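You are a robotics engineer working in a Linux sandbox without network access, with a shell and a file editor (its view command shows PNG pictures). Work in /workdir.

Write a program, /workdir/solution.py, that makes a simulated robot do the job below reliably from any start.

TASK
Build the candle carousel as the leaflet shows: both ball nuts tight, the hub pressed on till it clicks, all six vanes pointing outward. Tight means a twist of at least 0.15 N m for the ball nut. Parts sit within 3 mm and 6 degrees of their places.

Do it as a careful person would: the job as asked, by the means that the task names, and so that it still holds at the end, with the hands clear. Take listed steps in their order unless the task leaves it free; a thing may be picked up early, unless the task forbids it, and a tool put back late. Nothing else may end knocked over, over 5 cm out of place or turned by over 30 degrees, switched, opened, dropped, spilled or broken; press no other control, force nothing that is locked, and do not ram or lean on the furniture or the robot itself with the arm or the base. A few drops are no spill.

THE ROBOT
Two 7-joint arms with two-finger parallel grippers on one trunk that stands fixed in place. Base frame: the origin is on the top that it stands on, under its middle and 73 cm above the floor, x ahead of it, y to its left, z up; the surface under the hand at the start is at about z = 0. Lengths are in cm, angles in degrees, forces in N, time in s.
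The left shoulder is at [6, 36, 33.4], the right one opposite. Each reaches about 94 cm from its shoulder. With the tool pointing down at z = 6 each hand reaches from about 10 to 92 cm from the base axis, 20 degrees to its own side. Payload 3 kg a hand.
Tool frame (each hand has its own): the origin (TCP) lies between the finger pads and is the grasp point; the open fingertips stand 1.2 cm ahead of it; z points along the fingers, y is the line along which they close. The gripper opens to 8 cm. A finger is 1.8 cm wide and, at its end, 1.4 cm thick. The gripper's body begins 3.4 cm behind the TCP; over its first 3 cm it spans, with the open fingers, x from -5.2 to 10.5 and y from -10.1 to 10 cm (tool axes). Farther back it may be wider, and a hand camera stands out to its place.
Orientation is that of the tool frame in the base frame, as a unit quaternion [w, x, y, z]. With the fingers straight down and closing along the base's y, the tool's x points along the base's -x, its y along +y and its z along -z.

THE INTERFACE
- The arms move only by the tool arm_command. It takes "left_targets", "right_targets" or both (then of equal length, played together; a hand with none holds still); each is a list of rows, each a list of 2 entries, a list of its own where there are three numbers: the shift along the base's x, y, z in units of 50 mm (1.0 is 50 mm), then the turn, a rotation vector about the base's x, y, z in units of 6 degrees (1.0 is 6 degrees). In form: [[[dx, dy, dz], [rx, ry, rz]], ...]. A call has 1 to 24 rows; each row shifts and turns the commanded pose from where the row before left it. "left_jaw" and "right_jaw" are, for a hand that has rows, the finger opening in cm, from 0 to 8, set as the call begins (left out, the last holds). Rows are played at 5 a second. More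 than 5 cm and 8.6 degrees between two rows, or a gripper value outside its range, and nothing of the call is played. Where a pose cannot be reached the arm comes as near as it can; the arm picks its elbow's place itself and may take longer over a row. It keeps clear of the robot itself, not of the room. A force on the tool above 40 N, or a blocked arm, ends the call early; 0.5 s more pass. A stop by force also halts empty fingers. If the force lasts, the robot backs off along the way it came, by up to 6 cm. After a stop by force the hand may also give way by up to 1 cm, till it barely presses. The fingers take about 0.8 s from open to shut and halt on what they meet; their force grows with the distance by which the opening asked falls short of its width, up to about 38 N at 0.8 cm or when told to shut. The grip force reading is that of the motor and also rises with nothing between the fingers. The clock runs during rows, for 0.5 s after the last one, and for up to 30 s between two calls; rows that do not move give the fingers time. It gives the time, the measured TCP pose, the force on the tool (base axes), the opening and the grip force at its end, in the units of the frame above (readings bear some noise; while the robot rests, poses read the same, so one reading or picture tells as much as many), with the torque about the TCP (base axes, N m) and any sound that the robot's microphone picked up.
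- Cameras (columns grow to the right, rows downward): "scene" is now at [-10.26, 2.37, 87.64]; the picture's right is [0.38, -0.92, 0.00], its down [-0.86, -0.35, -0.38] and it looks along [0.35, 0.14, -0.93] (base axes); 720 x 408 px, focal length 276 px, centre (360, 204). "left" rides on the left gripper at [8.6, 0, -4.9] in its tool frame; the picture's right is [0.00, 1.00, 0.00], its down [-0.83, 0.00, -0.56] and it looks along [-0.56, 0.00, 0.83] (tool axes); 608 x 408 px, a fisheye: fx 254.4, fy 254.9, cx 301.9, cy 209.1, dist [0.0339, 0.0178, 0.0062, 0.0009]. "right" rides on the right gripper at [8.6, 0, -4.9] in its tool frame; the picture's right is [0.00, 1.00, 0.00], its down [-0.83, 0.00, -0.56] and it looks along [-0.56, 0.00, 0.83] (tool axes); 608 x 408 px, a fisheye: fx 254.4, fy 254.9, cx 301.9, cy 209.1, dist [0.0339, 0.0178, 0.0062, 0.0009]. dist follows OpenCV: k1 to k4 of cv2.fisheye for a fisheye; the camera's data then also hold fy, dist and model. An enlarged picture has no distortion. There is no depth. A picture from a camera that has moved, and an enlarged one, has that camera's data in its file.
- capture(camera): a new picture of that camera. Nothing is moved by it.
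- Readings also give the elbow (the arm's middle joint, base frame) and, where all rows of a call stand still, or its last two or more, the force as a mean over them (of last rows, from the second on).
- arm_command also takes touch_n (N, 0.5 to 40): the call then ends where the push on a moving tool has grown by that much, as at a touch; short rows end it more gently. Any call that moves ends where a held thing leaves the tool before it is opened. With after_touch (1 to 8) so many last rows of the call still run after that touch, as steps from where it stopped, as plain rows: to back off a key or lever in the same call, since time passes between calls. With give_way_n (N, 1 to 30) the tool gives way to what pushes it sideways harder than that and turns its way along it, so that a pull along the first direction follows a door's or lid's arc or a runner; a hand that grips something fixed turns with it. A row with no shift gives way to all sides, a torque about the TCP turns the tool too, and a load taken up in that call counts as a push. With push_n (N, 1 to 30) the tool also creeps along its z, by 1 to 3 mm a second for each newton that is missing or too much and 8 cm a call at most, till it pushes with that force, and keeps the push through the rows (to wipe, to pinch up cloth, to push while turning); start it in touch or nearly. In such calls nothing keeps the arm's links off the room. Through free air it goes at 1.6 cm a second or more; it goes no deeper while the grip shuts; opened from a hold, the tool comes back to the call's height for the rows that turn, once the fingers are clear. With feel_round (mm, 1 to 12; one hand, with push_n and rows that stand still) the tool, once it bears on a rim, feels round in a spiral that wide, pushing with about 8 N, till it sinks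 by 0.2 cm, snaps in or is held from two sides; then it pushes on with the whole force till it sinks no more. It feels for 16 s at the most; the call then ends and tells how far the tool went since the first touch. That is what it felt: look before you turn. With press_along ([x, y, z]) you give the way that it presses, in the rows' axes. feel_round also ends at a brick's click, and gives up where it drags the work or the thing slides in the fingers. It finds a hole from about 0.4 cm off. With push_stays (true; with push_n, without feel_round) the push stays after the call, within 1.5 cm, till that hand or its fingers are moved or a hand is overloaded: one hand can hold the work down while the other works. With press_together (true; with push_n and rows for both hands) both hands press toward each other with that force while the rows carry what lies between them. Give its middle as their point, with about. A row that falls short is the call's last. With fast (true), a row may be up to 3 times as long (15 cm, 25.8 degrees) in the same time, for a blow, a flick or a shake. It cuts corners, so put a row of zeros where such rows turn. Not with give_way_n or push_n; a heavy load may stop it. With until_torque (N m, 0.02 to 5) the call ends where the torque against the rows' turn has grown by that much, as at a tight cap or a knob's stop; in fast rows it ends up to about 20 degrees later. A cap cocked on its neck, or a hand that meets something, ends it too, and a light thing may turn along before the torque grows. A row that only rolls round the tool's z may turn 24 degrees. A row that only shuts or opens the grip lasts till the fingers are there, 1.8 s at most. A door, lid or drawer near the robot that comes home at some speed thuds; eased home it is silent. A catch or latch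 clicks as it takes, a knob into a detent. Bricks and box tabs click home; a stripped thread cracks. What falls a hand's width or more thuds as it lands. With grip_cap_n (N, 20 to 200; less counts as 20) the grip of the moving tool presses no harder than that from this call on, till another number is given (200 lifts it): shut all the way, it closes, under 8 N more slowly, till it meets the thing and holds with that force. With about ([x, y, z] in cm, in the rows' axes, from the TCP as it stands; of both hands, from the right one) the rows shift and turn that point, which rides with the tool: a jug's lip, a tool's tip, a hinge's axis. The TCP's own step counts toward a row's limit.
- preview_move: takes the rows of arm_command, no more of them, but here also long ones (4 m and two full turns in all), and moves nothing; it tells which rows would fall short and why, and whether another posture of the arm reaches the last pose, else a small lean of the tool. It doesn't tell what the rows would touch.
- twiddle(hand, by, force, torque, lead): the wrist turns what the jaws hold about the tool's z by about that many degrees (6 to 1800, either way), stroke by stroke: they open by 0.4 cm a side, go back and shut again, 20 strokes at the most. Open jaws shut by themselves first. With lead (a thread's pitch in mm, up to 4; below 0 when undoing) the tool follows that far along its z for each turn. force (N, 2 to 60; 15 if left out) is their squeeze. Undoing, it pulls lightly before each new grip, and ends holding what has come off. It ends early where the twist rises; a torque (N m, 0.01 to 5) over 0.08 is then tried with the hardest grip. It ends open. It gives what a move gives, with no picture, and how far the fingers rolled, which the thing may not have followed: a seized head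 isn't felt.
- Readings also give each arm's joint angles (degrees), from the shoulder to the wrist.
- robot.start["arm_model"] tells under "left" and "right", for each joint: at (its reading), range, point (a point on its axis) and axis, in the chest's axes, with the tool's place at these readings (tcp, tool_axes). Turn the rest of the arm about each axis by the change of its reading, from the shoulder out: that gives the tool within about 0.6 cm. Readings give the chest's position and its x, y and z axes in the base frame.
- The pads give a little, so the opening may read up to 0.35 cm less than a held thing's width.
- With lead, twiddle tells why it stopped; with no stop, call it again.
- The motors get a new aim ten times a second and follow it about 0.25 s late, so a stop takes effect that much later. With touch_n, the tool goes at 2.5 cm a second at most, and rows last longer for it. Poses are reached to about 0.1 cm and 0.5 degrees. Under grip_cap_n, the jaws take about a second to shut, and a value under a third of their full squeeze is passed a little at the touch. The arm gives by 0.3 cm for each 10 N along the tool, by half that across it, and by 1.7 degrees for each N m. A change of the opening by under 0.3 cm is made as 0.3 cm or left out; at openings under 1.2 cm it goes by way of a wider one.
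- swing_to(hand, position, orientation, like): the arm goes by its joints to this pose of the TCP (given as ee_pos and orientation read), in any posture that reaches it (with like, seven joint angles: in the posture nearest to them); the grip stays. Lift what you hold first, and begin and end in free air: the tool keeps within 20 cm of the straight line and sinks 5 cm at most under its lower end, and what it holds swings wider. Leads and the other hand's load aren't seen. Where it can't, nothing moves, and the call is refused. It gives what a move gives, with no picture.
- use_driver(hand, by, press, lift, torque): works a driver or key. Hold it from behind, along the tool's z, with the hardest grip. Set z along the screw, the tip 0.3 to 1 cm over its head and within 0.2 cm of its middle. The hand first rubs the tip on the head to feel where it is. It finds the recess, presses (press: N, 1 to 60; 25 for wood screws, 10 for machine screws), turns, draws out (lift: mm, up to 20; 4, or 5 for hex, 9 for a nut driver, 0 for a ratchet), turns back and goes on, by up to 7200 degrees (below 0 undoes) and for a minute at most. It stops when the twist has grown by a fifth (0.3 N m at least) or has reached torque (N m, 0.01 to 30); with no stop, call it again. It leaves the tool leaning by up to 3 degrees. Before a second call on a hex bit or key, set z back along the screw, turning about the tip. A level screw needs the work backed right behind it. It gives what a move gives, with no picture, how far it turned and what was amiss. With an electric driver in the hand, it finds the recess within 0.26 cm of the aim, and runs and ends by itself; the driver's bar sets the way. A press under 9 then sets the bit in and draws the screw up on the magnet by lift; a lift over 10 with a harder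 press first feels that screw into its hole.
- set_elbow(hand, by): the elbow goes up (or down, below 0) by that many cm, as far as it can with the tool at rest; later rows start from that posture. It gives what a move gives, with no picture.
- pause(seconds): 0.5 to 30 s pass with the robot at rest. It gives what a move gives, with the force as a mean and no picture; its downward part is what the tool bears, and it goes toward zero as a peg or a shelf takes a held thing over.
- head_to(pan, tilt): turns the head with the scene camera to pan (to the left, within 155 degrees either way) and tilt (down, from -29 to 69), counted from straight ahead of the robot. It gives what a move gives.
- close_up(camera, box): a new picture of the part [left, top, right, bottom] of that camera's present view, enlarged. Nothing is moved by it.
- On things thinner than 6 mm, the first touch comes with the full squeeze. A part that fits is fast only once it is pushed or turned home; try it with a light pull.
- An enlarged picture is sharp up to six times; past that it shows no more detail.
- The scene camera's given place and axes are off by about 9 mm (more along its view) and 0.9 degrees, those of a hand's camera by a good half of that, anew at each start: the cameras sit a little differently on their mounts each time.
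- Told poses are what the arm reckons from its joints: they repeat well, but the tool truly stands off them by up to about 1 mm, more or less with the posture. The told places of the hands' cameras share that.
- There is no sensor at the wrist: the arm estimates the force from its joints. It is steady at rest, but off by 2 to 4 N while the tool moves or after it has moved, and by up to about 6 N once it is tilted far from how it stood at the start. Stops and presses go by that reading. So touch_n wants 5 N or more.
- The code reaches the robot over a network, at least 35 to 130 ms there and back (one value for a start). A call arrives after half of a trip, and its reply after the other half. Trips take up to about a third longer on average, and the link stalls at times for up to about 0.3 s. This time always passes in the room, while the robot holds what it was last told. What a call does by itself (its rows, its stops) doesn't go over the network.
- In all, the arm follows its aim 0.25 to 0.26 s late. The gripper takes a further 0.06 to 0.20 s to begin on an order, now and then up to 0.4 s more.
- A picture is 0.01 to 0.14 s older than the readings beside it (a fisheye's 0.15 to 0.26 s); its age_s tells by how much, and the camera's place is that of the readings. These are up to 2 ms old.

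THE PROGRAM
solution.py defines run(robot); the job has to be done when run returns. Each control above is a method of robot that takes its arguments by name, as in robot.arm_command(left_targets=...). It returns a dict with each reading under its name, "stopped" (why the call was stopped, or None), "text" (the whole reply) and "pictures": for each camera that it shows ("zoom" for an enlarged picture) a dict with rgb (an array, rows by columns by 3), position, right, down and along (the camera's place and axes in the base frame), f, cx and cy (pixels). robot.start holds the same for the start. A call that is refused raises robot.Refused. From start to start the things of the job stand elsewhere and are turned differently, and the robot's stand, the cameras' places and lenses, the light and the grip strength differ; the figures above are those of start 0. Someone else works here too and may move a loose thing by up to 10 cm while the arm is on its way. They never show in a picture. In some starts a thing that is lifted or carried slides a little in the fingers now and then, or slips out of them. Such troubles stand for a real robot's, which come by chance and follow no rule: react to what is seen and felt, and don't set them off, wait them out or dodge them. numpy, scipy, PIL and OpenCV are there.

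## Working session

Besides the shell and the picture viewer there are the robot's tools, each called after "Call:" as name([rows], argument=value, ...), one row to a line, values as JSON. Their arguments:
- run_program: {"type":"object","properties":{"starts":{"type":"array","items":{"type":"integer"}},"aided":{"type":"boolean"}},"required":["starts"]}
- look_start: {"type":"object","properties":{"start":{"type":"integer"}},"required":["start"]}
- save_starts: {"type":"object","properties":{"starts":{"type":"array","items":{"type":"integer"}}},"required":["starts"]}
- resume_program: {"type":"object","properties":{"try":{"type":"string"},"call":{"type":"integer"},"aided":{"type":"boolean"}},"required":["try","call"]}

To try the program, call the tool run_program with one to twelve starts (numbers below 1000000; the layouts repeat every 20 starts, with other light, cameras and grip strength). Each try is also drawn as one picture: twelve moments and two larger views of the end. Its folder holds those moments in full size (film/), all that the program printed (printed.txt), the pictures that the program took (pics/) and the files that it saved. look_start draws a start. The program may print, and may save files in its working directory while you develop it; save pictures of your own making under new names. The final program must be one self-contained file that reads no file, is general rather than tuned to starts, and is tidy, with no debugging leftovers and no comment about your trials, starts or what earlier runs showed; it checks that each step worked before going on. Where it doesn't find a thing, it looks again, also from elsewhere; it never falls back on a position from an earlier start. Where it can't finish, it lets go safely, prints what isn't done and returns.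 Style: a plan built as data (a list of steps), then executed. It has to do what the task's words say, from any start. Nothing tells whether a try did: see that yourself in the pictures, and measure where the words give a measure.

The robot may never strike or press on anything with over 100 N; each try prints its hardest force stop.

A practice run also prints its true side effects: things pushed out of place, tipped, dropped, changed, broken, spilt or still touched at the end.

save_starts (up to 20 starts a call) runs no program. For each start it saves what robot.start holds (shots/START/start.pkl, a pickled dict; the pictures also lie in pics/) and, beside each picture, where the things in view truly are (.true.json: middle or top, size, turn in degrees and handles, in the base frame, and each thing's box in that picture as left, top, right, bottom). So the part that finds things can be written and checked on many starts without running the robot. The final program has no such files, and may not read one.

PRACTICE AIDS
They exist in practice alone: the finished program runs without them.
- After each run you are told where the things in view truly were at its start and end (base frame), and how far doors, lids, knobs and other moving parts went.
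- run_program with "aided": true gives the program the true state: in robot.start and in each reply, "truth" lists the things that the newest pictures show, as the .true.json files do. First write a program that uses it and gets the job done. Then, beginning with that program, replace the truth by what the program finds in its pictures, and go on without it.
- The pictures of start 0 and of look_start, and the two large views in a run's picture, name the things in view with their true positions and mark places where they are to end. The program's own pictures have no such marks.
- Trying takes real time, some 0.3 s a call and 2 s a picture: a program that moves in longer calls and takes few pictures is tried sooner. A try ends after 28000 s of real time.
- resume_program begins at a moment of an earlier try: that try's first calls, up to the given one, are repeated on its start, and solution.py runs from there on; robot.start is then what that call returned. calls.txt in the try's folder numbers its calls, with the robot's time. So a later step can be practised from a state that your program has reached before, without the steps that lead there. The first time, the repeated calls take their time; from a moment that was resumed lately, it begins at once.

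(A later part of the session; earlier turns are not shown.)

```bash
cd /workdir && wc -l src/*.py dev/*.py tools/* && cat src/00_head.py src/10_kit.py
```

```text
   103 src/00_head.py
   284 src/10_kit.py
   222 src/20_vision.py
   139 src/25_find.py
    27 src/27_cal.py
    55 src/30_kin.py
   333 src/40_arm.py
   191 src/50_cell.py
   211 src/60_work.py
   293 src/65_build.py
    54 src/70_plan.py
    60 dev/ba.py
    25 dev/ba1.py
    25 dev/ba2.py
     9 dev/ba3.py
    24 dev/ba4.py
    16 dev/c1.py
    27 dev/dry.py
    20 dev/e1.py
    33 dev/e2.py
    37 dev/e3.py
    27 dev/e4.py
    18 dev/e5.py
    25 dev/e6.py
    10 dev/e7.py
    20 dev/e8.py
    14 dev/e9.py
    18 dev/f1.py
    40 dev/gn.py
    91 dev/hooks.py
    18 dev/k1.py
    17 dev/k2.py
    76 dev/lib0.py
    70 dev/off.py
    27 dev/pads.py
    21 dev/shapefit.py
    10 tools/b.sh
     3 tools/l.sh
    11 tools/mont.py
    18 tools/ov.py
     3 tools/r.sh
    21 tools/sh.py
    10 tools/sheet.py
    10 tools/sub.py
     8 tools/v.py
  2774 total
"""Builds the candle carousel of the leaflet with two arms and their hand cameras.

Lengths are in cm, angles in degrees, forces in N. Poses are 4 x 4 matrices in the base frame.
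The kit is described once as solids; these give the edges that are fitted to the pictures and
the points that the hands keep clear of. PLAN, at the end, lists the leaflet's steps.
"""
import itertools
from dataclasses import dataclass, field

import cv2
import numpy as np
from scipy.sparse.csgraph import dijkstra
from scipy.spatial import cKDTree
from scipy.spatial.transform import Rotation


class Failed(Exception):
    """A step, or one attempt at it, did not work."""


class Slid(Failed):
    """The held part no longer sits in the fingers as planned."""


# ---------------------------------------------------------------------------- geometry

X, Y, Z = np.eye(3)


def unit(v):
    return v / (np.linalg.norm(v, axis=-1, keepdims=True) + 1e-12)


def norm(v):
    return np.linalg.norm(v, axis=-1)


def turn(vector):
    return Rotation.from_rotvec(np.asarray(vector, float), degrees=True).as_matrix()


def turn_vector(matrix):
    return Rotation.from_matrix(matrix).as_rotvec(degrees=True)


def pose(position=(0, 0, 0), axes=None):
    result = np.eye(4)
    result[:3, 3] = position
    if axes is not None:
        result[:3, :3] = axes
    return result


def upright(position, yaw=0.0):
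    return pose(position, turn(Z * yaw))


def shifted(frame, shift):
    return pose(frame[:3, 3] + shift, frame[:3, :3])


def raised(frames, height):
    return frames + pose(Z * height) - np.eye(4)


def inverse(frame):
    return pose(-frame[:3, :3].T @ frame[:3, 3], frame[:3, :3].T)


def place(frame, points):
    """Points given in a frame, in the axes that the frame is given in."""
    return np.asarray(points, float) @ frame[:3, :3].T + frame[:3, 3]


def yaw_of(frame):
    return np.degrees(np.arctan2(frame[1, 0], frame[0, 0]))


def angle_between(a, b):
    return np.degrees(np.arccos(np.clip(np.sum(unit(a) * unit(b), -1), -1, 1)))


def lean_of(frame):
    return angle_between(frame[:3, 2], Z)


def wrap(angle, period=360.0):
    return (angle + period / 2) % period - period / 2


def heading(yaw):
    return np.stack([np.cos(np.radians(yaw)), np.sin(np.radians(yaw)), np.zeros_like(yaw, float)], -1)


def tool_axes(yaw, tilt=0.0):
    """Fingers down, the camera looking toward yaw; a positive tilt swings the fingers that way too."""
    return turn(Z * yaw) @ turn(-Y * tilt) @ np.diag([-1.0, 1.0, -1.0])


def between(a, b, share):
    swing = turn(turn_vector(b[:3, :3] @ a[:3, :3].T) * share)
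    return pose(a[:3, 3] + (b[:3, 3] - a[:3, 3]) * share, swing @ a[:3, :3])


# ---------------------------------------------------------------------------- solids

def spaced(a, b, spacing):
    """Points along the line from a to b."""
    a, b = np.asarray(a, float), np.asarray(b, float)
    count = max(1, int(np.ceil(norm(b - a) / spacing)))
    return a + (np.arange(count)[:, None] + 0.5) / count * (b - a)


def edge_rows(points, tangents, one_face, other_face, sharp):
    """Edge points, one to a row, each with its direction, its two faces' normals and its sharpness."""
    columns = np.broadcast_arrays(points, tangents, one_face, other_face)
    flag = np.full(columns[0].shape[:-1] + (1,), float(sharp))
    return np.concatenate([*columns, flag], -1).reshape(-1, 13)


def around(radius, spacing):
    count = int(np.clip(2 * np.pi * radius / spacing, 16, 160))
    return heading(np.arange(count) * 360.0 / count)


class Turned:
    """A solid turned about an upright axis; the profile lists (radius, height) from the bottom up."""

    def __init__(self, profile, at=(0, 0)):
        self.profile = np.array([(0, profile[0][1]), *profile, (0, profile[-1][1])], float)
        self.frame = pose((*at, 0))
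        radius = self.profile[:, 0].max()
        self.bounds = np.array([(-radius, -radius, profile[0][1]), (radius, radius, profile[-1][1])])

    def holds(self, points):
        radii, heights = self.profile[1:-1].T
        radius = np.interp(points[..., 2], heights + 1e-6 * np.arange(len(heights)), radii, left=0, right=0)
        return norm(points[..., :2]) < radius

    def surface(self, spacing):
        rings = np.vstack([self.profile] + [spaced(a, b, spacing) for a, b in zip(self.profile, self.profile[1:])
                                            if norm(b - a) > spacing])
        counts = np.maximum(1, np.ceil(2 * np.pi * rings[:, 0] / spacing).astype(int) + 2 * (rings[:, 0] > 0))
        return np.vstack([heading(np.arange(n) * 360.0 / n) * r + z * Z for (r, z), n in zip(rings, counts)])

    def edges(self, spacing):
        along = unit(np.diff(self.profile, axis=0))
        rows = []

        def normal(k, outward):
            return outward * along[k, 1] - Z * along[k, 0]

        for k, (radius, height) in enumerate(self.profile[1:-1]):
            out = around(radius, spacing)
            if along[k, 0] * along[k + 1, 1] > along[k, 1] * along[k + 1, 0]:
                rows.append(edge_rows(out * radius + Z * height, np.cross(Z, out), normal(k, out),
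                                      normal(k + 1, out), along[k] @ along[k + 1] < 0.3))
        yaws = np.arange(0, 360, 6.0)
        for k in np.flatnonzero(along[:, 1] > 0.1):
            line = spaced(self.profile[k], self.profile[k + 1], spacing)[:, None]
            out = heading(yaws)
            rows.append(edge_rows(out * line[..., :1] + Z * line[..., 1:], out * along[k, 0] + Z * along[k, 1],
                                  normal(k, heading(yaws - 3)), normal(k, heading(yaws + 3)), False))
        return np.vstack(rows)


class Prism:
    """A convex outline, given anticlockwise, drawn out between two heights of its own frame."""

    def __init__(self, outline, low, high, frame=np.eye(4)):
        self.corners = np.array([(x, y, 0) for x, y in outline], float)
        self.sides = np.roll(self.corners, -1, 0) - self.corners
        self.normals = unit(np.cross(self.sides, Z))
        self.low, self.high, self.frame = low, high, frame
        self.bounds = np.array([self.corners.min(0) + Z * low, self.corners.max(0) + Z * high])

    def holds(self, points):
        within = (points @ self.normals.T < np.sum(self.corners * self.normals, 1)).all(-1)
        return within & (points[..., 2] > self.low) & (points[..., 2] < self.high)

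    def surface(self, spacing):
        rim = np.vstack([self.corners] + [spaced(a, a + s, spacing) for a, s in zip(self.corners, self.sides)])
        steps = [np.linspace(a, b, int((b - a) / spacing) + 2) for a, b in self.bounds.T]
        grid = np.array(list(itertools.product(steps[0], steps[1], [(self.low + self.high) / 2])))
        face = grid[self.holds(grid)] * (X + Y)
        return np.vstack([rim + Z * z for z in steps[2]] + [face + Z * self.high])

    def edges(self, spacing):
        rows = []
        for corner, side, normal, before in zip(self.corners, self.sides, self.normals, np.roll(self.normals, 1, 0)):
            line = spaced(corner, corner + side, max(spacing, norm(side) / 24))
            rows.append(edge_rows(line + Z * self.high, unit(side), normal, Z, True))
            rows.append(edge_rows(line + Z * self.low, unit(side), normal, -Z, True))
            rows.append(edge_rows(spaced(corner + Z * self.low, corner + Z * self.high, spacing), Z,
                                  before, normal, before @ normal < 0.3))
        return np.vstack(rows)


def block(xs, ys, zs, frame=np.eye(4)):
    return Prism([(xs[0], ys[0]), (xs[1], ys[0]), (xs[1], ys[1]), (xs[0], ys[1])], *zs, frame)


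def bore(x, y, z, radius):
    """The mouth of a round hole in a top face."""
    return Turned([(radius, z - 1), (radius, z)], (x, y))


def placed_edges(frame, rows):
    rows = np.column_stack([(rows[:, :12].reshape(-1, 3) @ frame[:3, :3].T).reshape(-1, 12), rows[:, 12]])
    rows[:, :3] += frame[:3, 3]
    return rows


class Shape:
    """Some solids with holes in their top faces, or just a hole."""

    def __init__(self, solids, holes=(), grain=0.15, spacing=0.5):
        self.solids, self.holes = solids, holes
        self.cloud = np.vstack([place(s.frame, s.surface(spacing)) for s in solids or holes])
        rows = [placed_edges(s.frame, s.edges(grain)) for s in solids]
        for hole in holes:
            mouth = placed_edges(hole.frame, hole.edges(grain * 0.6))
            mouth = mouth[mouth[:, 11] > 0.99]
            mouth[:, 6:9] = Z
            rows.append(mouth)
        self.edges = np.vstack(rows)
        self.bounds = self.cloud.min(0) - 0.2, self.cloud.max(0) + 0.2

    def holds(self, points):
        held = ((points > self.bounds[0]) & (points < self.bounds[1])).all(-1)
        if held.any():
            held[held] = np.any([s.holds(place(inverse(s.frame), points[held])) for s in self.solids], 0)
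        return held


class Assembly:
    """Several things as one shape, in the frame of the first."""

    def __init__(self, things):
        self.parts = [(thing.kind.shape, inverse(things[0].frame) @ thing.frame) for thing in things]
        self.edges = np.vstack([placed_edges(frame, shape.edges) for shape, frame in self.parts])

    def holds(self, points):
        return np.any([shape.holds(place(inverse(frame), points)) for shape, frame in self.parts], 0)


def boxes_of(solids, frame=np.eye(4)):
    """Each solid's bounding box as (its middle's pose, half its size)."""
    return [(frame @ s.frame @ pose(s.bounds.mean(0)), np.diff(s.bounds, axis=0)[0] / 2) for s in solids]


def hand_shape(gap):
    """The gripper in its tool frame, as (fingers, all behind them)."""
    fingers = []
    for side in (1, -1):
        def across(a, b):
            return sorted((side * (gap / 2 + a), side * (gap / 2 + b)))
        fingers += [Prism([(-0.6, -0.9), (0.9, -0.9), (1.2, -0.55), (1.2, 0.55), (0.9, 0.9), (-0.6, 0.9)],
                          *across(0, 1.4), pose(axes=np.column_stack([Z, X, Y]))),
                    block((-1, 1), across(0.9, 2.1), (-1.9, -0.6)),
                    block((-1.05, 1.05), across(1.1, 2.7), (-3.3, -1.9))]
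    return fingers, HAND_BODY


HAND_BODY = [
    block((-2.1, 2.1), (-10.2, 10.2), (-7, -3.35)),
    block((-2.7, 2.7), (-10.2, 10.2), (-12, -7)),
    block((-5.2, -2), (-1.6, 1.6), (-8.5, -4.4)),
    block((-1.2, 1.2), (-1.3, 1.3), (-2.9, 0.0), pose((8.1, 0, -5.2), turn(Y * -34))),
    block((0, 6.5), (-0.6, 0.6), (-0.6, 0.6), pose((2.3, 0, -9.4), turn(Y * -22))),
    block((-4.2, 4.2), (-4.2, 4.2), (-17, -10.4)),
    block((0, 9), (-2.6, 2.6), (-15, -10.3), upright((0, 0, 0), -135)),
]
HAND_CLOUD = np.vstack([place(solid.frame, solid.surface(1.5)) for solid in HAND_BODY + hand_shape(4.0)[0]])


# ---------------------------------------------------------------------------- the kit

@dataclass(eq=False)
class Kind:
    """A sort of part. Its frame has z up when built in, with the origin at its lowest point."""
    name: str
    count: int
    colour: str
    shape: Shape
    repeat: float
    stances: list
    top: float = field(init=False)

    def __post_init__(self):
        self.top = self.shape.cloud[:, 2].max()


@dataclass(eq=False)
class Stance:
    """A way of resting: the part's pose over the table, the heights at which to look for it,
    the ways it may face, how far its height and lean may differ, and how it may lean on its side."""
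    frame: np.ndarray
    faces: tuple
    yaws: tuple = (0,)
    lift: float = 0.1
    lean: tuple = (0.2, 0.2)
    rolls: tuple = (0,)


@dataclass(eq=False)
class Thing:
    """One part, where it was last seen. Once built in, it rides on its carrier."""
    kind: Kind
    frame: np.ndarray
    carrier: "Thing" = None

    @property
    def position(self):
        return self.frame[:3, 3]

    def cloud(self):
        return place(self.frame, self.kind.shape.cloud)

    def rolled_to(self, roll):
        """Its pose when turned about its middle till its y axis rises by that angle."""
        middle = pose(np.mean(self.kind.shape.bounds, 0))
        roll -= np.degrees(np.arcsin(self.frame[2, 1]))
        return self.frame @ middle @ pose(axes=turn(X * roll)) @ inverse(middle)

    def footing(self):
        """The pose that the fingers square up to: not on its side, and no lower than it can stand."""
        level = self.rolled_to(0)
        lowest = max(self.cloud()[:, 2].min(), self.kind.stances[0].frame[2, 3] - 0.05)
        return raised(level, lowest - place(level, self.kind.shape.cloud)[:, 2].min())


def standing(height, *faces, **more):
    return Stance(pose(Z * height), faces, **more)


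FOOT_TOP, ROD_OFFSET, ROD_TOP = 2.0, 7.8, 14.7
CUPS = [(x, y) for x in (-4.35, 4.35) for y in (-6.21, 6.21)]
DISC_TOP, SPINDLE_TOP, TREE_OFFSET, TREE_PEG = 3.15, 17.9, 2.87, 1.0
HUB_TOP, SLOT_OFFSET, VANE_TAB = 1.75, 1.8, 1.48
ROD = [(0.3, FOOT_TOP), (0.3, ROD_TOP - 0.18), (0.2, ROD_TOP)]
BLADE = [(2.61, -0.78), (8.03, -1.73), (8.5, -1.55), (8.77, -1.06), (8.77, 1.06), (8.5, 1.55), (8.03, 1.73), (2.61, 0.78)]
TAB = [(-0.5, 0), (0.5, 0), (0.595, 0.1), (0.595, VANE_TAB), (-0.595, VANE_TAB), (-0.595, 0.1)]

FOOT = Kind("foot", 1, "brown", Shape(
    [Turned([(10.3, 0), (10.3, FOOT_TOP)]), Turned(ROD, (-ROD_OFFSET, 0)), Turned(ROD, (ROD_OFFSET, 0))],
    [bore(0, 0, FOOT_TOP, 0.31)] + [bore(x, y, FOOT_TOP, 1.96) for x, y in CUPS], grain=0.35, spacing=0.6),
    180, [standing(0, FOOT_TOP)])
TEALIGHT = Kind("tealight", 4, "white", Shape([Turned([(1.895, 0), (1.895, 1.8)])]), 0, [standing(0, 1.8)])
TURNTABLE = Kind("turntable", 1, "white", Shape(
    [Turned([(4.52, DISC_TOP - 1.2), (4.52, DISC_TOP)]),
     Turned([(0.75, DISC_TOP), (0.75, 10.4), (0.42, 10.9), (0.3, 10.9), (0.3, SPINDLE_TOP - 0.2), (0.17, SPINDLE_TOP)]),
     Turned([(0.15, 0), (0.28, 0.2), (0.28, DISC_TOP - 1.2)])],
    [bore(x, 0, DISC_TOP, 0.52) for x in (-TREE_OFFSET, TREE_OFFSET)], grain=0.25),
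    180, [standing(0.35, 0.35 + DISC_TOP)])
TREE = Kind("tree", 2, "green", Shape(
    [Turned([(0.48, 0), (0.48, TREE_PEG), (1.25, TREE_PEG), (1.25, 2.1), (0.88, 3.0), (1.1, 3.0), (0.58, 4.5),
             (0.8, 4.5), (0.1, 6.15)])]),
    0, [standing(0.4, 3.4)])
PILLAR = Kind("pillar", 2, "pale", Shape(
    [Turned([(1.29, 0), (1.29, 0.8), (1.0, 1.2), (1.2, 1.8), (1.0, 2.4), (1.1, 3.5), (1.1, 7.0), (1.0, 8.1),
             (1.2, 8.7), (1.0, 9.3), (1.29, 9.7), (1.29, 10.5)])], [bore(0, 0, 10.5, 0.39)]),
    0, [standing(0, 1, 4, 7, 10.4)])
BEAM = Kind("beam", 1, "brown", Shape(
    [block((-9.27, 9.27), (-1.37, 1.37), (0, 1))], [bore(x, 0, 1, 0.37) for x in (-ROD_OFFSET, 0, ROD_OFFSET)]),
    180, [standing(0, 1.5, yaws=range(0, 180, 6), lift=0.8, lean=(4, 4), rolls=(0, -14, 14, -28, 28))])
NUT = Kind("ball nut", 2, "red", Shape(
    [Turned([(1.03, 0), (1.03, 0.29), (1.14, 0.31), (1.24, 0.4), (1.24, 1.45), (1.03, 1.86), (0.4, 2.2)])], grain=0.12),
    0, [standing(0, 1.6)])
HUB = Kind("hub", 1, "red", Shape(
    [Turned([(2.85, 0), (2.85, HUB_TOP)]), Turned([(0.65, HUB_TOP), (0.75, 3.49), (0.3, 4.15)])],
    [block((SLOT_OFFSET - 0.61, SLOT_OFFSET + 0.61), (-0.26, 0.26), (HUB_TOP - 1, HUB_TOP), upright((0, 0, 0), yaw))
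     for yaw in range(0, 360, 60)]),
    60, [standing(0, HUB_TOP)])
VANE = Kind("vane", 6, "pale", Shape(
    [block((-0.63, 3.96), (-0.385, 0.385), (VANE_TAB, VANE_TAB + 1.24)),
     Prism(BLADE, -0.105, 0.105, pose(Z * (VANE_TAB + 0.625), turn(X * 28.8))),
     Prism(TAB, -0.25, 0.25, pose(axes=turn(X * 90)))], spacing=0.35),
    360, [standing(0.47, 2.8, yaws=range(0, 360, 6), lean=(0.5, 1.5))])

RACK_SLOT = Kind("rack slot", 0, "tan", Shape([], [block((-0.63, 0.63), (-0.28, 0.28), (VANE_TAB - 1, VANE_TAB))], 0.1),
                 360, [standing(0.47, VANE_TAB)])

LEAFLET = Kind("leaflet", 1, "paper", Shape(
    [Prism([(0, 0), (19, 0), (14.3, 26.4)], -21, 21, pose(axes=turn(X * 90)))], grain=0.8, spacing=1.0),
    360, [standing(0, 0.5, yaws=range(-30, 31, 3))])
LEAFLET_FACE = (pose((7.15, 0, 13.2), turn(Y * 28.5)), np.array([0.2, 21, 15]))
```

```bash
cd /workdir && cat src/30_kin.py src/40_arm.py
```

```text
# ---------------------------------------------------------------------------- kinematics

class Chain:
    """The joints of one arm. All methods work on many postures at once."""

    def __init__(self, model, chest):
        self.at = np.array(model["at"], float)
        self.low, self.high = np.array(model["range"], float).T
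        self.points = place(chest, model["point"])
        self.axes = unit(np.array(model["axis"]) @ chest[:3, :3].T)
        self.tool = chest @ pose(model["tcp"], Rotation.from_matrix(np.array(model["tool_axes"]).T).as_matrix())
        self.shoulder = self.points[0]

    def forward(self, joints):
        """The tool's poses, and a point on each joint's axis with that axis."""
        joints = np.atleast_2d(joints)
        axes, origin = np.tile(np.eye(3), (len(joints), 1, 1)), np.zeros((len(joints), 3))
        points, directions = [], []
        for point, axis, angle in zip(self.points, self.axes, (joints - self.at).T):
            points.append(axes @ point + origin)
            directions.append(axes @ axis)
            axes = axes @ turn(angle[:, None] * axis)
            origin = points[-1] - axes @ point
        tools = np.tile(np.eye(4), (len(joints), 1, 1))
        tools[:, :3, :3] = axes @ self.tool[:3, :3]
        tools[:, :3, 3] = axes @ self.tool[:3, 3] + origin
        return tools, np.stack(points, 1), np.stack(directions, 1)

    def solve(self, tools, seeds, rounds=40):
        """Postures near the seeds that reach the poses, kept off the joints' ends; and which do reach."""
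        joints = np.array(np.broadcast_to(seeds, (len(tools), 7)), float)
        for done in range(rounds + 1):
            now, points, axes = self.forward(joints)
            miss = np.concatenate([
                (tools[:, :3, 3] - now[:, :3, 3]) / 30,
                np.radians(turn_vector(tools[:, :3, :3] @ now[:, :3, :3].transpose(0, 2, 1)))], 1)
            if done == rounds:
                return joints, norm(miss) < 0.004
            rates = np.concatenate([np.cross(axes, now[:, None, :3, 3] - points) / 30, axes], 2)
            back = rates @ np.linalg.inv(rates.transpose(0, 2, 1) @ rates + 1e-4 * np.eye(6))
            ease = 0.3 * (np.clip(joints, self.low + JOINT_EASE, self.high - JOINT_EASE) - joints)
            ease = ease * (done < rounds - 4)
            ease -= np.einsum("nij,nkj,nk->ni", back, rates, ease)
            step = np.degrees(np.einsum("nij,nj->ni", back, miss)) + ease
            step *= np.minimum(1, 20 / (abs(step).max(1, keepdims=True) + 1e-9))
            joints = np.clip(joints + step, self.low + 1, self.high - 1)

    def room(self, joints):
        """How far the postures are from the joints' ends, as a share of the ease wanted."""
        return (np.minimum(joints - self.low, self.high - joints) / JOINT_EASE).min(-1)


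JOINT_EASE = np.array([15, 15, 15, 10, 15, 12, 15], float)


# ---------------------------------------------------------------------------- room to move

CORNERS = np.array(list(itertools.product((-1, 1), repeat=3)))
FINGER_ALLOWANCE, LIMB_ALLOWANCE = 0.6, 1.2


class Space:
    """What one arm has to keep clear of: points on things, a floor, bounds, and the rest of the robot."""

    def __init__(self, points, floor, bounds, limbs, base):
        self.points = np.asarray(points, np.float32).reshape(-1, 3)
        self.floor, self.bounds, self.limbs, self.base = floor, bounds, limbs, base

    def box_gaps(self, tools, boxes, points, level=None):
        """For each tool pose, the least distance from boxes riding on the tool to the points or the floor.
        Where a level is given for each pose, what lies under it does not count."""
        gaps = np.full(len(tools), 3.0)
        for middle, half in boxes:
            frames = tools @ middle
            if level is None:
                gaps = np.minimum(gaps, frames[:, 2, 3] - abs(frames[:, 2, :3]) @ half - self.floor)
            reach = abs(frames[:, :3, :3]) @ half + 3
            low, high = (frames[:, :3, 3] - reach).min(0), (frames[:, :3, 3] + reach).max(0)
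            near = points[((points > low) & (points < high)).all(1)]
            if len(near):
                local = (near - frames[:, None, :3, 3].astype(np.float32)) @ frames[:, :3, :3].astype(np.float32)
                out = abs(local) - half.astype(np.float32)
                distance = np.sqrt((np.maximum(out, 0) ** 2).sum(-1)) + np.minimum(out.max(-1), 0)
                if level is not None:
                    distance[near[:, 2] < level[:, None]] = 3
                gaps = np.minimum(gaps, distance.min(1))
        return gaps

    def hand_gaps(self, tools, opening, load=(), at_work=False):
        """The hand's room at each tool pose. Fingers are meant to come closer than its body, and at work
        their tips go down to just over whatever they work on."""
        fingers, body = hand_shape(opening)
        tips = place(fingers[0].frame, fingers[0].corners)
        gaps = []
        for some in np.array_split(tools, -(-len(tools) // 24)):
            level = some[:, 2, 3] + (some[:, 2, :3] @ tips.T).min(1) - 0.05 if at_work else None
            gaps.append(np.minimum.reduce([
                self.box_gaps(some, boxes_of(fingers), self.points, level) + FINGER_ALLOWANCE,
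                self.box_gaps(some, boxes_of(body) + list(load), self.points),
                self.box_gaps(some, boxes_of(body[:3]), self.base) + FINGER_ALLOWANCE]))
        corners = np.vstack([place(middle, CORNERS * half) for middle, half in boxes_of(body)])
        corners = corners @ tools[:, :3, :3].transpose(0, 2, 1) + tools[:, None, :3, 3]
        return np.minimum(np.concatenate(gaps), self.ball_gaps(corners, 0, False))

    def ball_gaps(self, centres, radii, with_things=True):
        gaps = np.minimum(centres - self.bounds[0], self.bounds[1] - centres)[..., :2].min(-1)
        gaps = np.minimum(gaps, (norm(centres[..., None, :] - self.limbs[0]) - self.limbs[1]).min(-1))
        if with_things:
            gaps = np.minimum(gaps, centres[..., 2] - self.floor)
            if len(self.points):
                gaps = np.minimum(gaps, cKDTree(self.points).query(centres, distance_upper_bound=12)[0])
        return (gaps - radii).min(-1)


def limb_balls(chain, joints):
    """Balls that enclose an arm from the shoulder to the wrist, in each posture: (centres, radii)."""
    tools, points, axes = chain.forward(joints)
    elbow, wrist = points[:, 3], points[:, 4]
    knuckle = tools[:, :3, 3] - 20.7 * tools[:, :3, 2]
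    balls = [(points[:, 0] + (points[:, 2] - points[:, 0]) * share, 8) for share in (0.3, 0.55, 0.8)]
    balls += [(elbow + axes[:, 3] * side, 7.5) for side in (-5, 5)]
    balls += [(elbow + (wrist - elbow) * share, 8.5) for share in (0.25, 0.45, 0.65, 0.8)]
    balls += [(wrist + axes[:, 5] * side, 5.8) for side in (-8, 0, 8)]
    balls += [(knuckle + tools[:, :3, 2] * side, 5) for side in (-4, 2)]
    return np.stack([centre for centre, _ in balls], 1), np.array([radius for _, radius in balls], float)


def swings(start, goal):
    """The postures at which a long move by the joints is broken into short ones."""
    count = max(1, int(np.ceil((abs(goal - start) / (70, 50, 70, 50, 70, 60, 120)).max())))
    return [start + (goal - start) * (k + 1) / count for k in range(count)]


def column(xy, radius, height):
    return place(pose((*xy, 0)), Turned([(radius, 0), (radius, height)]).surface(1.2))


# ---------------------------------------------------------------------------- the arms

class Arm:
    def __init__(self, cell, side):
        start = cell.robot.start
        self.cell, self.robot, self.side = cell, cell.robot, side
        self.chain = Chain(start["arm_model"][side], pose(start["chest position"], np.array(start["chest axes"]).T))
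        self.outward = np.sign(self.chain.shoulder[1])
        self.lens = start["pictures"][side]
        self.mount = inverse(self.tool) @ pose(self.lens["position"], camera_axes(self.lens))
        self.mounting = np.eye(4)
        self.held, self.grip = None, None

    # readings

    @property
    def tool(self):
        w, x, y, z = self.cell.reading[self.side + "_orientation"]
        return pose(self.cell.reading[self.side + "_ee_pos"], Rotation.from_quat([x, y, z, w]).as_matrix())

    @property
    def joints(self):
        return np.array(self.cell.reading[self.side + "_joint angles"], float)

    @property
    def gap(self):
        return self.cell.reading[self.side + "_finger_gap"]

    @property
    def force(self):
        return np.array(self.cell.reading[self.side + "_wrist_force"], float)

    # pictures

    def view_of(self, picture):
        """The camera's place is reckoned from the tool's, so that the two agree in every posture."""
        axes = camera_axes(picture)
        told = pose(self.tool[:3, 3] - axes @ inverse(self.mount)[:3, 3], axes)
        fingers, body = hand_shape(self.gap)
        return View(picture, told, self.mounting, boxes_of(fingers + body[:1], self.tool))

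    def look(self, points=None):
        """A picture, enlarged to the given points where they lie close enough together."""
        if points is not None:
            wide = View(self.lens, self.tool @ self.mount, self.mounting)
            pixels = wide.project(points)
            middle = (pixels.min(0) + pixels.max(0)) / 2
            half = np.maximum(np.ptp(pixels, axis=0) / 2 + 8, (100, 80))
            low, high = np.maximum(middle - half, (75, 0)), np.minimum(middle + half, wide.size - (75, 0))
            if (high - low).min() > 40 and (high - low).max() < 380:
                box = [int(v) for v in (*low, *high)]
                return self.view_of(self.robot.close_up(camera=self.side, box=box)["pictures"]["zoom"])
        return self.view_of(self.robot.capture(camera=self.side)["pictures"][self.side])

    def aimed(self, point, yaw, tilt, distance):
        """The tool's pose from which the camera looks straight at the point."""
        camera = pose(axes=tool_axes(yaw, tilt)) @ self.mount
        return pose(point - camera[:3, 2] * distance - camera[:3, 3], tool_axes(yaw, tilt))

    # straight moves

    def rows_to(self, goal, step=3.0, swivel=6.0):
        shift = goal[:3, 3] - self.tool[:3, 3]
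        swing = turn_vector(goal[:3, :3] @ self.tool[:3, :3].T)
        count = max(1, int(np.ceil(max(norm(shift) / step, norm(swing) / swivel))))
        return [[(shift / count / 5).tolist(), (swing / count / 6).tolist()]] * count

    def play(self, rows, jaw=None, **options):
        """Plays rows; tells why the arm was stopped, if it was."""
        if jaw is not None:
            options[self.side + "_jaw"] = float(np.clip(jaw, 0, 8))
        for first in range(0, len(rows), 24):
            reply = self.cell.call("arm_command", **{self.side + "_targets": rows[first:first + 24]}, **options)
            if reply["stopped"]:
                return reply["stopped"]
        return None

    def move(self, goal, step=3.0, rest=0, **options):
        return self.play(self.rows_to(goal, step) + [STILL] * rest, **options)

    def move_exactly(self, goal, within=0.06):
        """Moves a short way through free air and works off what the joints' friction leaves over."""
        for share in (1.0, 0.6, 0.5, 0.6, 0.5):
            miss = goal[:3, 3] - self.tool[:3, 3]
            if norm(miss * (1, 1, 0.5)) < within and norm(turn_vector(goal[:3, :3] @ self.tool[:3, :3].T)) < 0.3:
                return
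            if self.move(between(self.tool, goal, share), 1.0, rest=2):
                raise Failed("the hand met something")
        if norm(goal[:3, 3] - self.tool[:3, 3]) > 0.3:
            raise Failed("the arm fell short")

    def can_reach(self, *goals):
        rows, now = [], self.tool
        for goal in goals:
            rows.append([((goal[:3, 3] - now[:3, 3]) / 5).tolist(), (turn_vector(goal[:3, :3] @ now[:3, :3].T) / 6).tolist()])
            now = goal
        return "fall short" not in self.robot.preview_move(**{self.side + "_targets": rows})["text"]

    def rise_to(self, height):
        """Goes straight up, as far toward that height as the arm's posture lets it."""
        for share in (1.0, 0.6, 0.3):
            goal = shifted(self.tool, Z * (height - self.tool[2, 3]) * share)
            if goal[2, 3] > self.tool[2, 3] + 1 and self.can_reach(goal):
                self.move(goal, 2.0)
                return

    def set_jaw(self, opening):
        self.play([STILL] * 2, jaw=opening)

    def roll(self, angle, step=24.0, **options):
        """Turns the hand about its own axis; clockwise, as seen from behind, is positive."""
        count = max(1, int(np.ceil(abs(angle) / step)))
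        return self.play([[[0.0, 0.0, 0.0], (self.tool[:3, 2] * angle / count / 6).tolist()]] * count + [STILL], **options)

    def roll_range(self):
        """How far the hand can roll from here: (anticlockwise, clockwise)."""
        ends = np.array([self.chain.low[6] + 20, self.chain.high[6] - 20]) - self.joints[6]
        return np.sort(ends * np.sign(self.chain.axes[6] @ self.chain.tool[:3, 2]))

    # moves by the joints

    def load(self):
        return boxes_of(self.held.kind.shape.solids, self.grip) if self.held else []

    def gaps(self, space, joints, opening=None, load=None):
        tools = self.chain.forward(joints)[0]
        hand = space.hand_gaps(tools, self.gap if opening is None else opening, self.load() if load is None else load)
        return np.minimum(hand, space.ball_gaps(*limb_balls(self.chain, joints)) + LIMB_ALLOWANCE)

    def postures(self, tools):
        """For each pose, first guesses with the wrist turned several ways, solved: (index, joints)."""
        way = tools[:, :3, 3] - 15 * tools[:, :3, 2] - self.chain.shoulder
        swing = np.degrees(np.arctan2(way[:, 1], way[:, 0])) * self.chain.axes[0, 2]
        yaw = np.degrees(np.arctan2(-tools[:, 0, 1], tools[:, 1, 1])) * self.chain.axes[0, 2]
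        seeds, index = [], []
        for k in range(len(tools)):
            near = norm(way[k, :2]) < 36
            for wrist in (0, -70, 70, -125, 125) if near else (0, -30, 30):
                bend = (5, 160, 0) if near and tools[k, 2, 3] < 18 else (0, 130, 45)
                seeds.append([swing[k], bend[0], 0, bend[1], wrist, bend[2], wrap(swing[k] - yaw[k] + wrist + 45) - 45])
                index.append(k)
        joints, reached = self.chain.solve(tools[index], np.array(seeds))
        return np.array(index)[reached], joints[reached]

    def route(self, space, start, goal, *hand):
        """Postures that lead from one posture to another along clear straight lines between the joints."""
        ends = np.array([start, goal])
        end_tools, end_gaps = self.chain.forward(ends)[0], self.gaps(space, ends, *hand)

        def is_clear(a, b):
            stops = swings(a, b)
            return all(swing_is_clear(*pair) for pair in zip([a] + stops, stops))

        def swing_is_clear(a, b):
            sweep = abs(b - a) @ (0.9, 0.9, 0.6, 0.8, 0.45, 0.45, 0.2)
            path = a + np.linspace(0, 1, int(sweep / 3) + 3)[:, None] * (b - a)
            tools = self.chain.forward(path)[0]
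            tips = tools[:, :3, 3]
            chord = tips[0] + np.linspace(0, 1, len(tips))[:, None] * (tips[-1] - tips[0])
            if norm(tips - chord).max() > 14 or tips[:, 2].min() < tips[[0, -1], 2].min() - 3.5:
                return False
            from_ends = norm(tips[:, None] - end_tools[:, :3, 3]) + 0.1 * angle_between(tools[:, None, :3, 0], end_tools[:, :3, 0])
            wanted = np.minimum(TRAVEL_ROOM, (np.minimum(end_gaps, TRAVEL_ROOM) - 0.4 + 0.15 * from_ends).min(1))
            return all((self.gaps(space, path[k::3], *hand) >= wanted[k::3]).all() for k in (1, 0, 2))

        if is_clear(start, goal):
            return [goal]
        random = np.random.default_rng(0)
        nodes, verdicts = list(ends), {(0, 1): False}
        for attempt in range(6):
            tools, seeds = [], []
            for k in range(40 if attempt else 10):
                share = (0, 1, random.uniform())[k % (3 if attempt else 2)]
                tool = between(end_tools[0], end_tools[1], share)
                away = unit((tool[:3, 3] - self.chain.shoulder) * (X + Y))
                rise = random.uniform(2, max(10, 42 - tool[2, 3])) if attempt else 6.5 * (k // 2 + 1)
                sideways = (away * random.uniform(0, 1) + random.normal(0, 0.4, 3) * (X + Y)) * 5 * attempt
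                tools.append(shifted(tool, Z * rise + sideways))
                seeds.append(start + share * (goal - start) + random.normal(0, 6 * attempt, 7))
            joints = self.chain.solve(np.array(tools), np.array(seeds), 12)[0]
            joints = np.clip(joints, self.chain.low + 6, self.chain.high - 6)
            nodes += list(joints[self.gaps(space, joints, *hand) > np.clip(end_gaps.min(), 1, TRAVEL_ROOM)])
            costs = abs(np.array(nodes)[:, None] - np.array(nodes)).max(-1) + 25
            for _ in range(80):
                setbacks = np.zeros(len(nodes))
                for (a, b), clear in verdicts.items():
                    costs[a, b] = costs[b, a] = costs[a, b] if clear else 0
                    setbacks[[a, b]] += 0 if clear else 8
                setbacks[:2] = 0
                previous = dijkstra(costs + (costs > 0) * setbacks, indices=0, return_predecessors=True)[1]
                if previous[1] < 0:
                    break
                way = [1]
                while way[0] != 0:
                    way.insert(0, previous[way[0]])
                for a, b in zip(way, way[1:]):
                    if (a, b) not in verdicts:
                        verdicts[a, b] = is_clear(nodes[a], nodes[b])
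                    if not verdicts[a, b]:
                        break
                else:
                    return [nodes[k] for k in way[1:]]
        raise Failed("there is no clear way for the arm")

    def swing(self, joints, tool=None, splits=3):
        """One move by the joints; where the robot refuses it, in two halves."""
        tool = self.chain.forward(joints)[0][0] if tool is None else tool
        x, y, z, w = Rotation.from_matrix(tool[:3, :3]).as_quat().tolist()
        try:
            stopped = self.cell.call("swing_to", hand=self.side, position=tool[:3, 3].tolist(),
                                     orientation=[w, x, y, z], like=joints.tolist())["stopped"]
        except self.robot.Refused as refusal:
            if not splits:
                raise Failed(f"the {self.side} arm refuses to swing there") from refusal
            self.swing((self.joints + joints) / 2, None, splits - 1)
            return self.swing(joints, tool, splits - 1)
        if stopped:
            raise Failed(f"the {self.side} arm was {stopped}")

    def travel(self, goal, tool):
        """Goes to a posture by the joints, in short swings, and comes to rest there."""
        stops = [self.joints]
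        for via in self.route(self.cell.space(self), self.joints, goal):
            stops += swings(stops[-1], via)
        for joints in stops[1:-1]:
            self.swing(joints)
        self.swing(goal, tool)
        self.cell.call("pause", seconds=0.5)

    def go(self, *tools):
        """Travels to the first of these poses that the arm reaches with room to spare."""
        space = self.cell.space(self)
        for tool in tools:
            joints = self.postures(tool[None])[1]
            if len(joints):
                merit = np.minimum(self.chain.room(joints), 1) - abs(joints - self.joints).max(1) / 300
                merit -= abs(joints[:, 4]) / 200 + 10 * (self.gaps(space, joints) < TRAVEL_ROOM)
                if merit.max() > -5:
                    return self.travel(joints[merit.argmax()], tool)
        raise Failed("the arm finds no free place there")

    def park(self):
        place_ = self.chain.shoulder * (X + Y) + (33, 3 * self.outward, 54)
        if norm(self.tool[:3, 3] - place_) > 3:
            self.go(pose(place_, tool_axes(0)))


STILL = [[0.0, 0.0, 0.0], [0.0, 0.0, 0.0]]
TRAVEL_ROOM = 2.2
```

```bash
cd /workdir && cat src/50_cell.py
```

```text
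# ---------------------------------------------------------------------------- the work place

UNSEEN_HEIGHT = 28.0
KIT = (FOOT, TURNTABLE, TREE, HUB, BEAM, VANE, PILLAR, TEALIGHT, NUT)


class Cell:
    """The robot with what it knows of the table."""

    def __init__(self, robot):
        self.robot, self.reading = robot, robot.start
        self.things, self.stands, self.floor = [], np.zeros((0, 3)), UNSEEN_HEIGHT
        self.bounds = np.array([(-35.0, -62.0, 0.0), (72.0, 66.5, 0.0)])
        self.left, self.right = self.arms = Arm(self, "left"), Arm(self, "right")

    def call(self, name, **arguments):
        self.reading = getattr(self.robot, name)(**arguments)
        return self.reading

    def heard(self, *sounds):
        """Whether the microphone picked up one of these during the last call."""
        return any(sound in line for line in self.reading["text"].splitlines() if line.startswith("heard") for sound in sounds)

    def other(self, arm):
        return self.left if arm is self.right else self.right

    def all(self, kind):
        return [thing for thing in self.things if thing.kind is kind]

    def loose(self, kind):
        return [thing for thing in self.all(kind) if thing.carrier is None]

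    def with_riders(self, thing):
        return [thing] + [part for rider in self.things if rider.carrier is thing for part in self.with_riders(rider)]

    def relocate(self, thing, frame):
        """Notes a thing's new pose; what it carries goes along."""
        for rider in self.things:
            if rider.carrier is thing:
                self.relocate(rider, frame @ inverse(thing.frame) @ rider.frame)
        thing.frame = frame

    def space(self, arm, without=(), parked=False, extra=()):
        """What an arm has to keep clear of; the other arm may be taken as parked out of its way."""
        other = self.other(arm)
        points = [t.cloud() for t in self.things if t not in without and t is not arm.held]
        points += [self.stands, column((0, 0), 6.5, 14), column(other.chain.shoulder[:2], 10, 40), *extra]
        centres = spaced((-4, 0, 10), (-10, 0, 95), 6)
        radii = np.full(len(centres), 6.0)
        if not parked:
            points.append(place(other.tool, HAND_CLOUD))
            limbs = limb_balls(other.chain, other.joints)
            centres, radii = np.vstack([centres, limbs[0][0]]), np.r_[radii, limbs[1] + 1.5]
        return Space(np.vstack(points), self.floor, self.bounds, (centres, radii),
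                     column(arm.chain.shoulder[:2], 9.0, 40).astype(np.float32))

    # measuring

    def near(self, *group):
        """The things that may hide some of a group. What the hands hold is noted in each view."""
        return [other for other in self.things if other not in (*group, self.left.held, self.right.held)
                and other.kind is not LEAFLET and norm(other.position[:2] - group[0].position[:2]) < 22]

    def locate(self, thing, views, search):
        """Measures a thing that is about where it was last seen."""
        stance = thing.kind.stances[0]
        freedom = resting(thing.frame, search, 3 * search * (thing.kind.repeat > 0), max(stance.lift, 0.15), stance.lean)
        if thing.carrier and thing.kind in (TURNTABLE, HUB):
            freedom = Freedom(thing.frame, np.array([0.15, 0.15, 0.1, 0.5, 0.5, 2]), np.array([0.2, 0.2, 0, 0, 0, 0]))
        starts = [thing.rolled_to(roll) for roll in stance.rolls if thing.carrier is None and search > 0.5]
        self.accept(thing, plainest(fit(views, thing.kind.shape, start, freedom, self.near(thing))
                                    for start in starts or [thing.frame]))

    def accept(self, thing, sighting):
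        if sighting.match < 0.3:
            raise Failed(f"the {thing.kind.name} is not where it was")
        self.relocate(thing, sighting.frame)

    def locate_built(self, thing, view):
        """Measures the foot, then what rides on it. The turntable spins with all that it carries,
        and until the beam is on it rocks on its pin."""
        if thing.kind is RACK_SLOT:
            return self.locate(thing, [view], 0.5)
        self.locate(self.all(FOOT)[0], [view], 1.0)
        if thing.kind is not FOOT:
            rotor = self.with_riders(self.all(TURNTABLE)[0])
            rock = 4 * bool(self.loose(BEAM))
            freedom = Freedom(rotor[0].frame, np.array([0.15, 0.15, 0.1, 0.3 + rock, 0.3 + rock, 25]),
                              np.array([0.3 * (not rock), 0.3 * (not rock), 0, rock, rock, 25]))
            self.accept(rotor[0], fit([view], Assembly(rotor), rotor[0].frame, freedom, self.near(*rotor)))
            self.locate(thing, [view], 0.3)

    # looking about

    def survey_of(self, views):
        screens = [(pose(arm.chain.shoulder * (X + Y) + Z * 20), np.array([9.0, 9, 20])) for arm in self.arms]
        screens += [(pose(Z * 10), np.array([5.0, 5, 10]))]
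        screens += [(thing.frame @ LEAFLET_FACE[0], LEAFLET_FACE[1]) for thing in self.all(LEAFLET)]
        return Survey(views, screens)

    def overview(self, arm, x, y, yaw=0.0):
        """A wide picture from high over a place."""
        self.other(arm).park()
        arm.go(*[arm.aimed(np.array([x + ahead, y, 0]), yaw, tilt, distance)
                 for ahead in (0, 6, 12) for distance in (44, 50) for tilt in (-25, -10)])
        return arm.look()

    def calibrate(self, arm, foot):
        """Looks at the foot from several sides to learn how the hand's camera sits. Gives the wide views."""
        close, wide = [], []
        rim = np.vstack([around(11.5, 3) * 11.5, around(9, 3) * 9 + Z * 15])
        for yaw, tilt in ((-90, 5), (-80, -28), (0, -15), (70, -25), (35, 5), (-40, 0)):
            if len(close) < 4:
                try:
                    arm.go(*[arm.aimed(foot.position + Z * 2, yaw * arm.outward, tilt, d) for d in range(36, 54, 4)])
                except Failed:
                    continue
                close.append(arm.look(place(foot.frame, rim)))
                if yaw:
                    wide.append(arm.look())
        arm.mounting, foot.frame = mounting_error(close, foot.frame)
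        return wide

    def take_stock(self):
        """Finds the foot, checks both hand cameras on it, then finds the leaflet and all the parts."""
        for arm in self.arms:
            arm.move(shifted(arm.tool, Z * max(0.0, 36 - arm.tool[2, 3])))
        views = []
        for arm, sides in ((self.right, (-20, 0, 20)), (self.left, (36,))):
            own = []
            for y in sides:
                own.append(self.overview(arm, 36, y))
                self.things = self.things or self.survey_of(own[-1:]).find(FOOT, 1, [])
                if self.things:
                    break
            else:
                raise Failed("the foot was not found")
            own += self.calibrate(arm, self.things[0])
            for view in own:
                view.camera = view.told @ arm.mounting
            views += own
        self.things += self.survey_of(views).find(LEAFLET, 1, self.things)
        survey = self.survey_of(views)
        for kind in KIT[1:]:
            self.things += survey.find(kind, kind.count, self.things)
        self.stands = survey.stands([t for t in self.things if t.kind.colour == "brown"])
        self.floor = 0.0
        if self.missing():
            self.recount(self.right, self.things[0].position)
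        self.stands = np.vstack([self.stands] + [column(t.position[:2], 4.5, 2.0) for t in self.all(TURNTABLE)])

    def missing(self):
        return [kind for kind in KIT if len(self.all(kind)) < kind.count]

    def recount(self, arm, near):
        """Looks over the table again, about a place and then farther off, till every part is accounted for."""
        arm.rise_to(22)
        x, y = max(near[0], 20), near[1]
        spots = [(x, y, 0), (x, y, -60 * arm.outward), (24, -22, 40), (44, -22, 0), (34, 8, 0), (34, 38, -40)]
        views = []
        for k, (x, y, yaw) in enumerate(spots):
            arm = arm if k < 2 else self.left if y > 0 else self.right
            try:
                views.append(self.overview(arm, x, y, yaw))
            except Failed:
                continue
            if len(views) > 1:
                survey = self.survey_of(views)
                for thing in [t for t in self.things if t.kind in KIT and t not in (self.left.held, self.right.held)]:
                    self.confirm(thing, survey, near)
                for kind in self.missing():
                    self.things += survey.find(kind, kind.count - len(self.all(kind)), self.things)
                if not self.missing():
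                    return

    def confirm(self, thing, survey, near):
        """Forgets a loose thing that no longer shows where it was; the foot is sought anew, with all that it carries."""
        views = survey.best_views(thing.cloud().mean(0))
        if views and thing.carrier is None and norm(thing.position - near) < 25:
            others = [other for other in self.things if other is not thing]
            sighting = fit(views, thing.kind.shape, thing.frame, resting(thing.frame, 0.4, thing.kind is FOOT), others)
            if thing.kind is not FOOT:
                if sighting.match < 0.4:
                    self.things.remove(thing)
            elif sighting.match > 0.4:
                self.relocate(thing, sighting.frame)
            else:
                for foot in survey.find(FOOT, 1, []):
                    self.relocate(thing, upright(foot.position, yaw_of(thing.frame) + wrap(yaw_of(foot.frame) - yaw_of(thing.frame), 180)))
```

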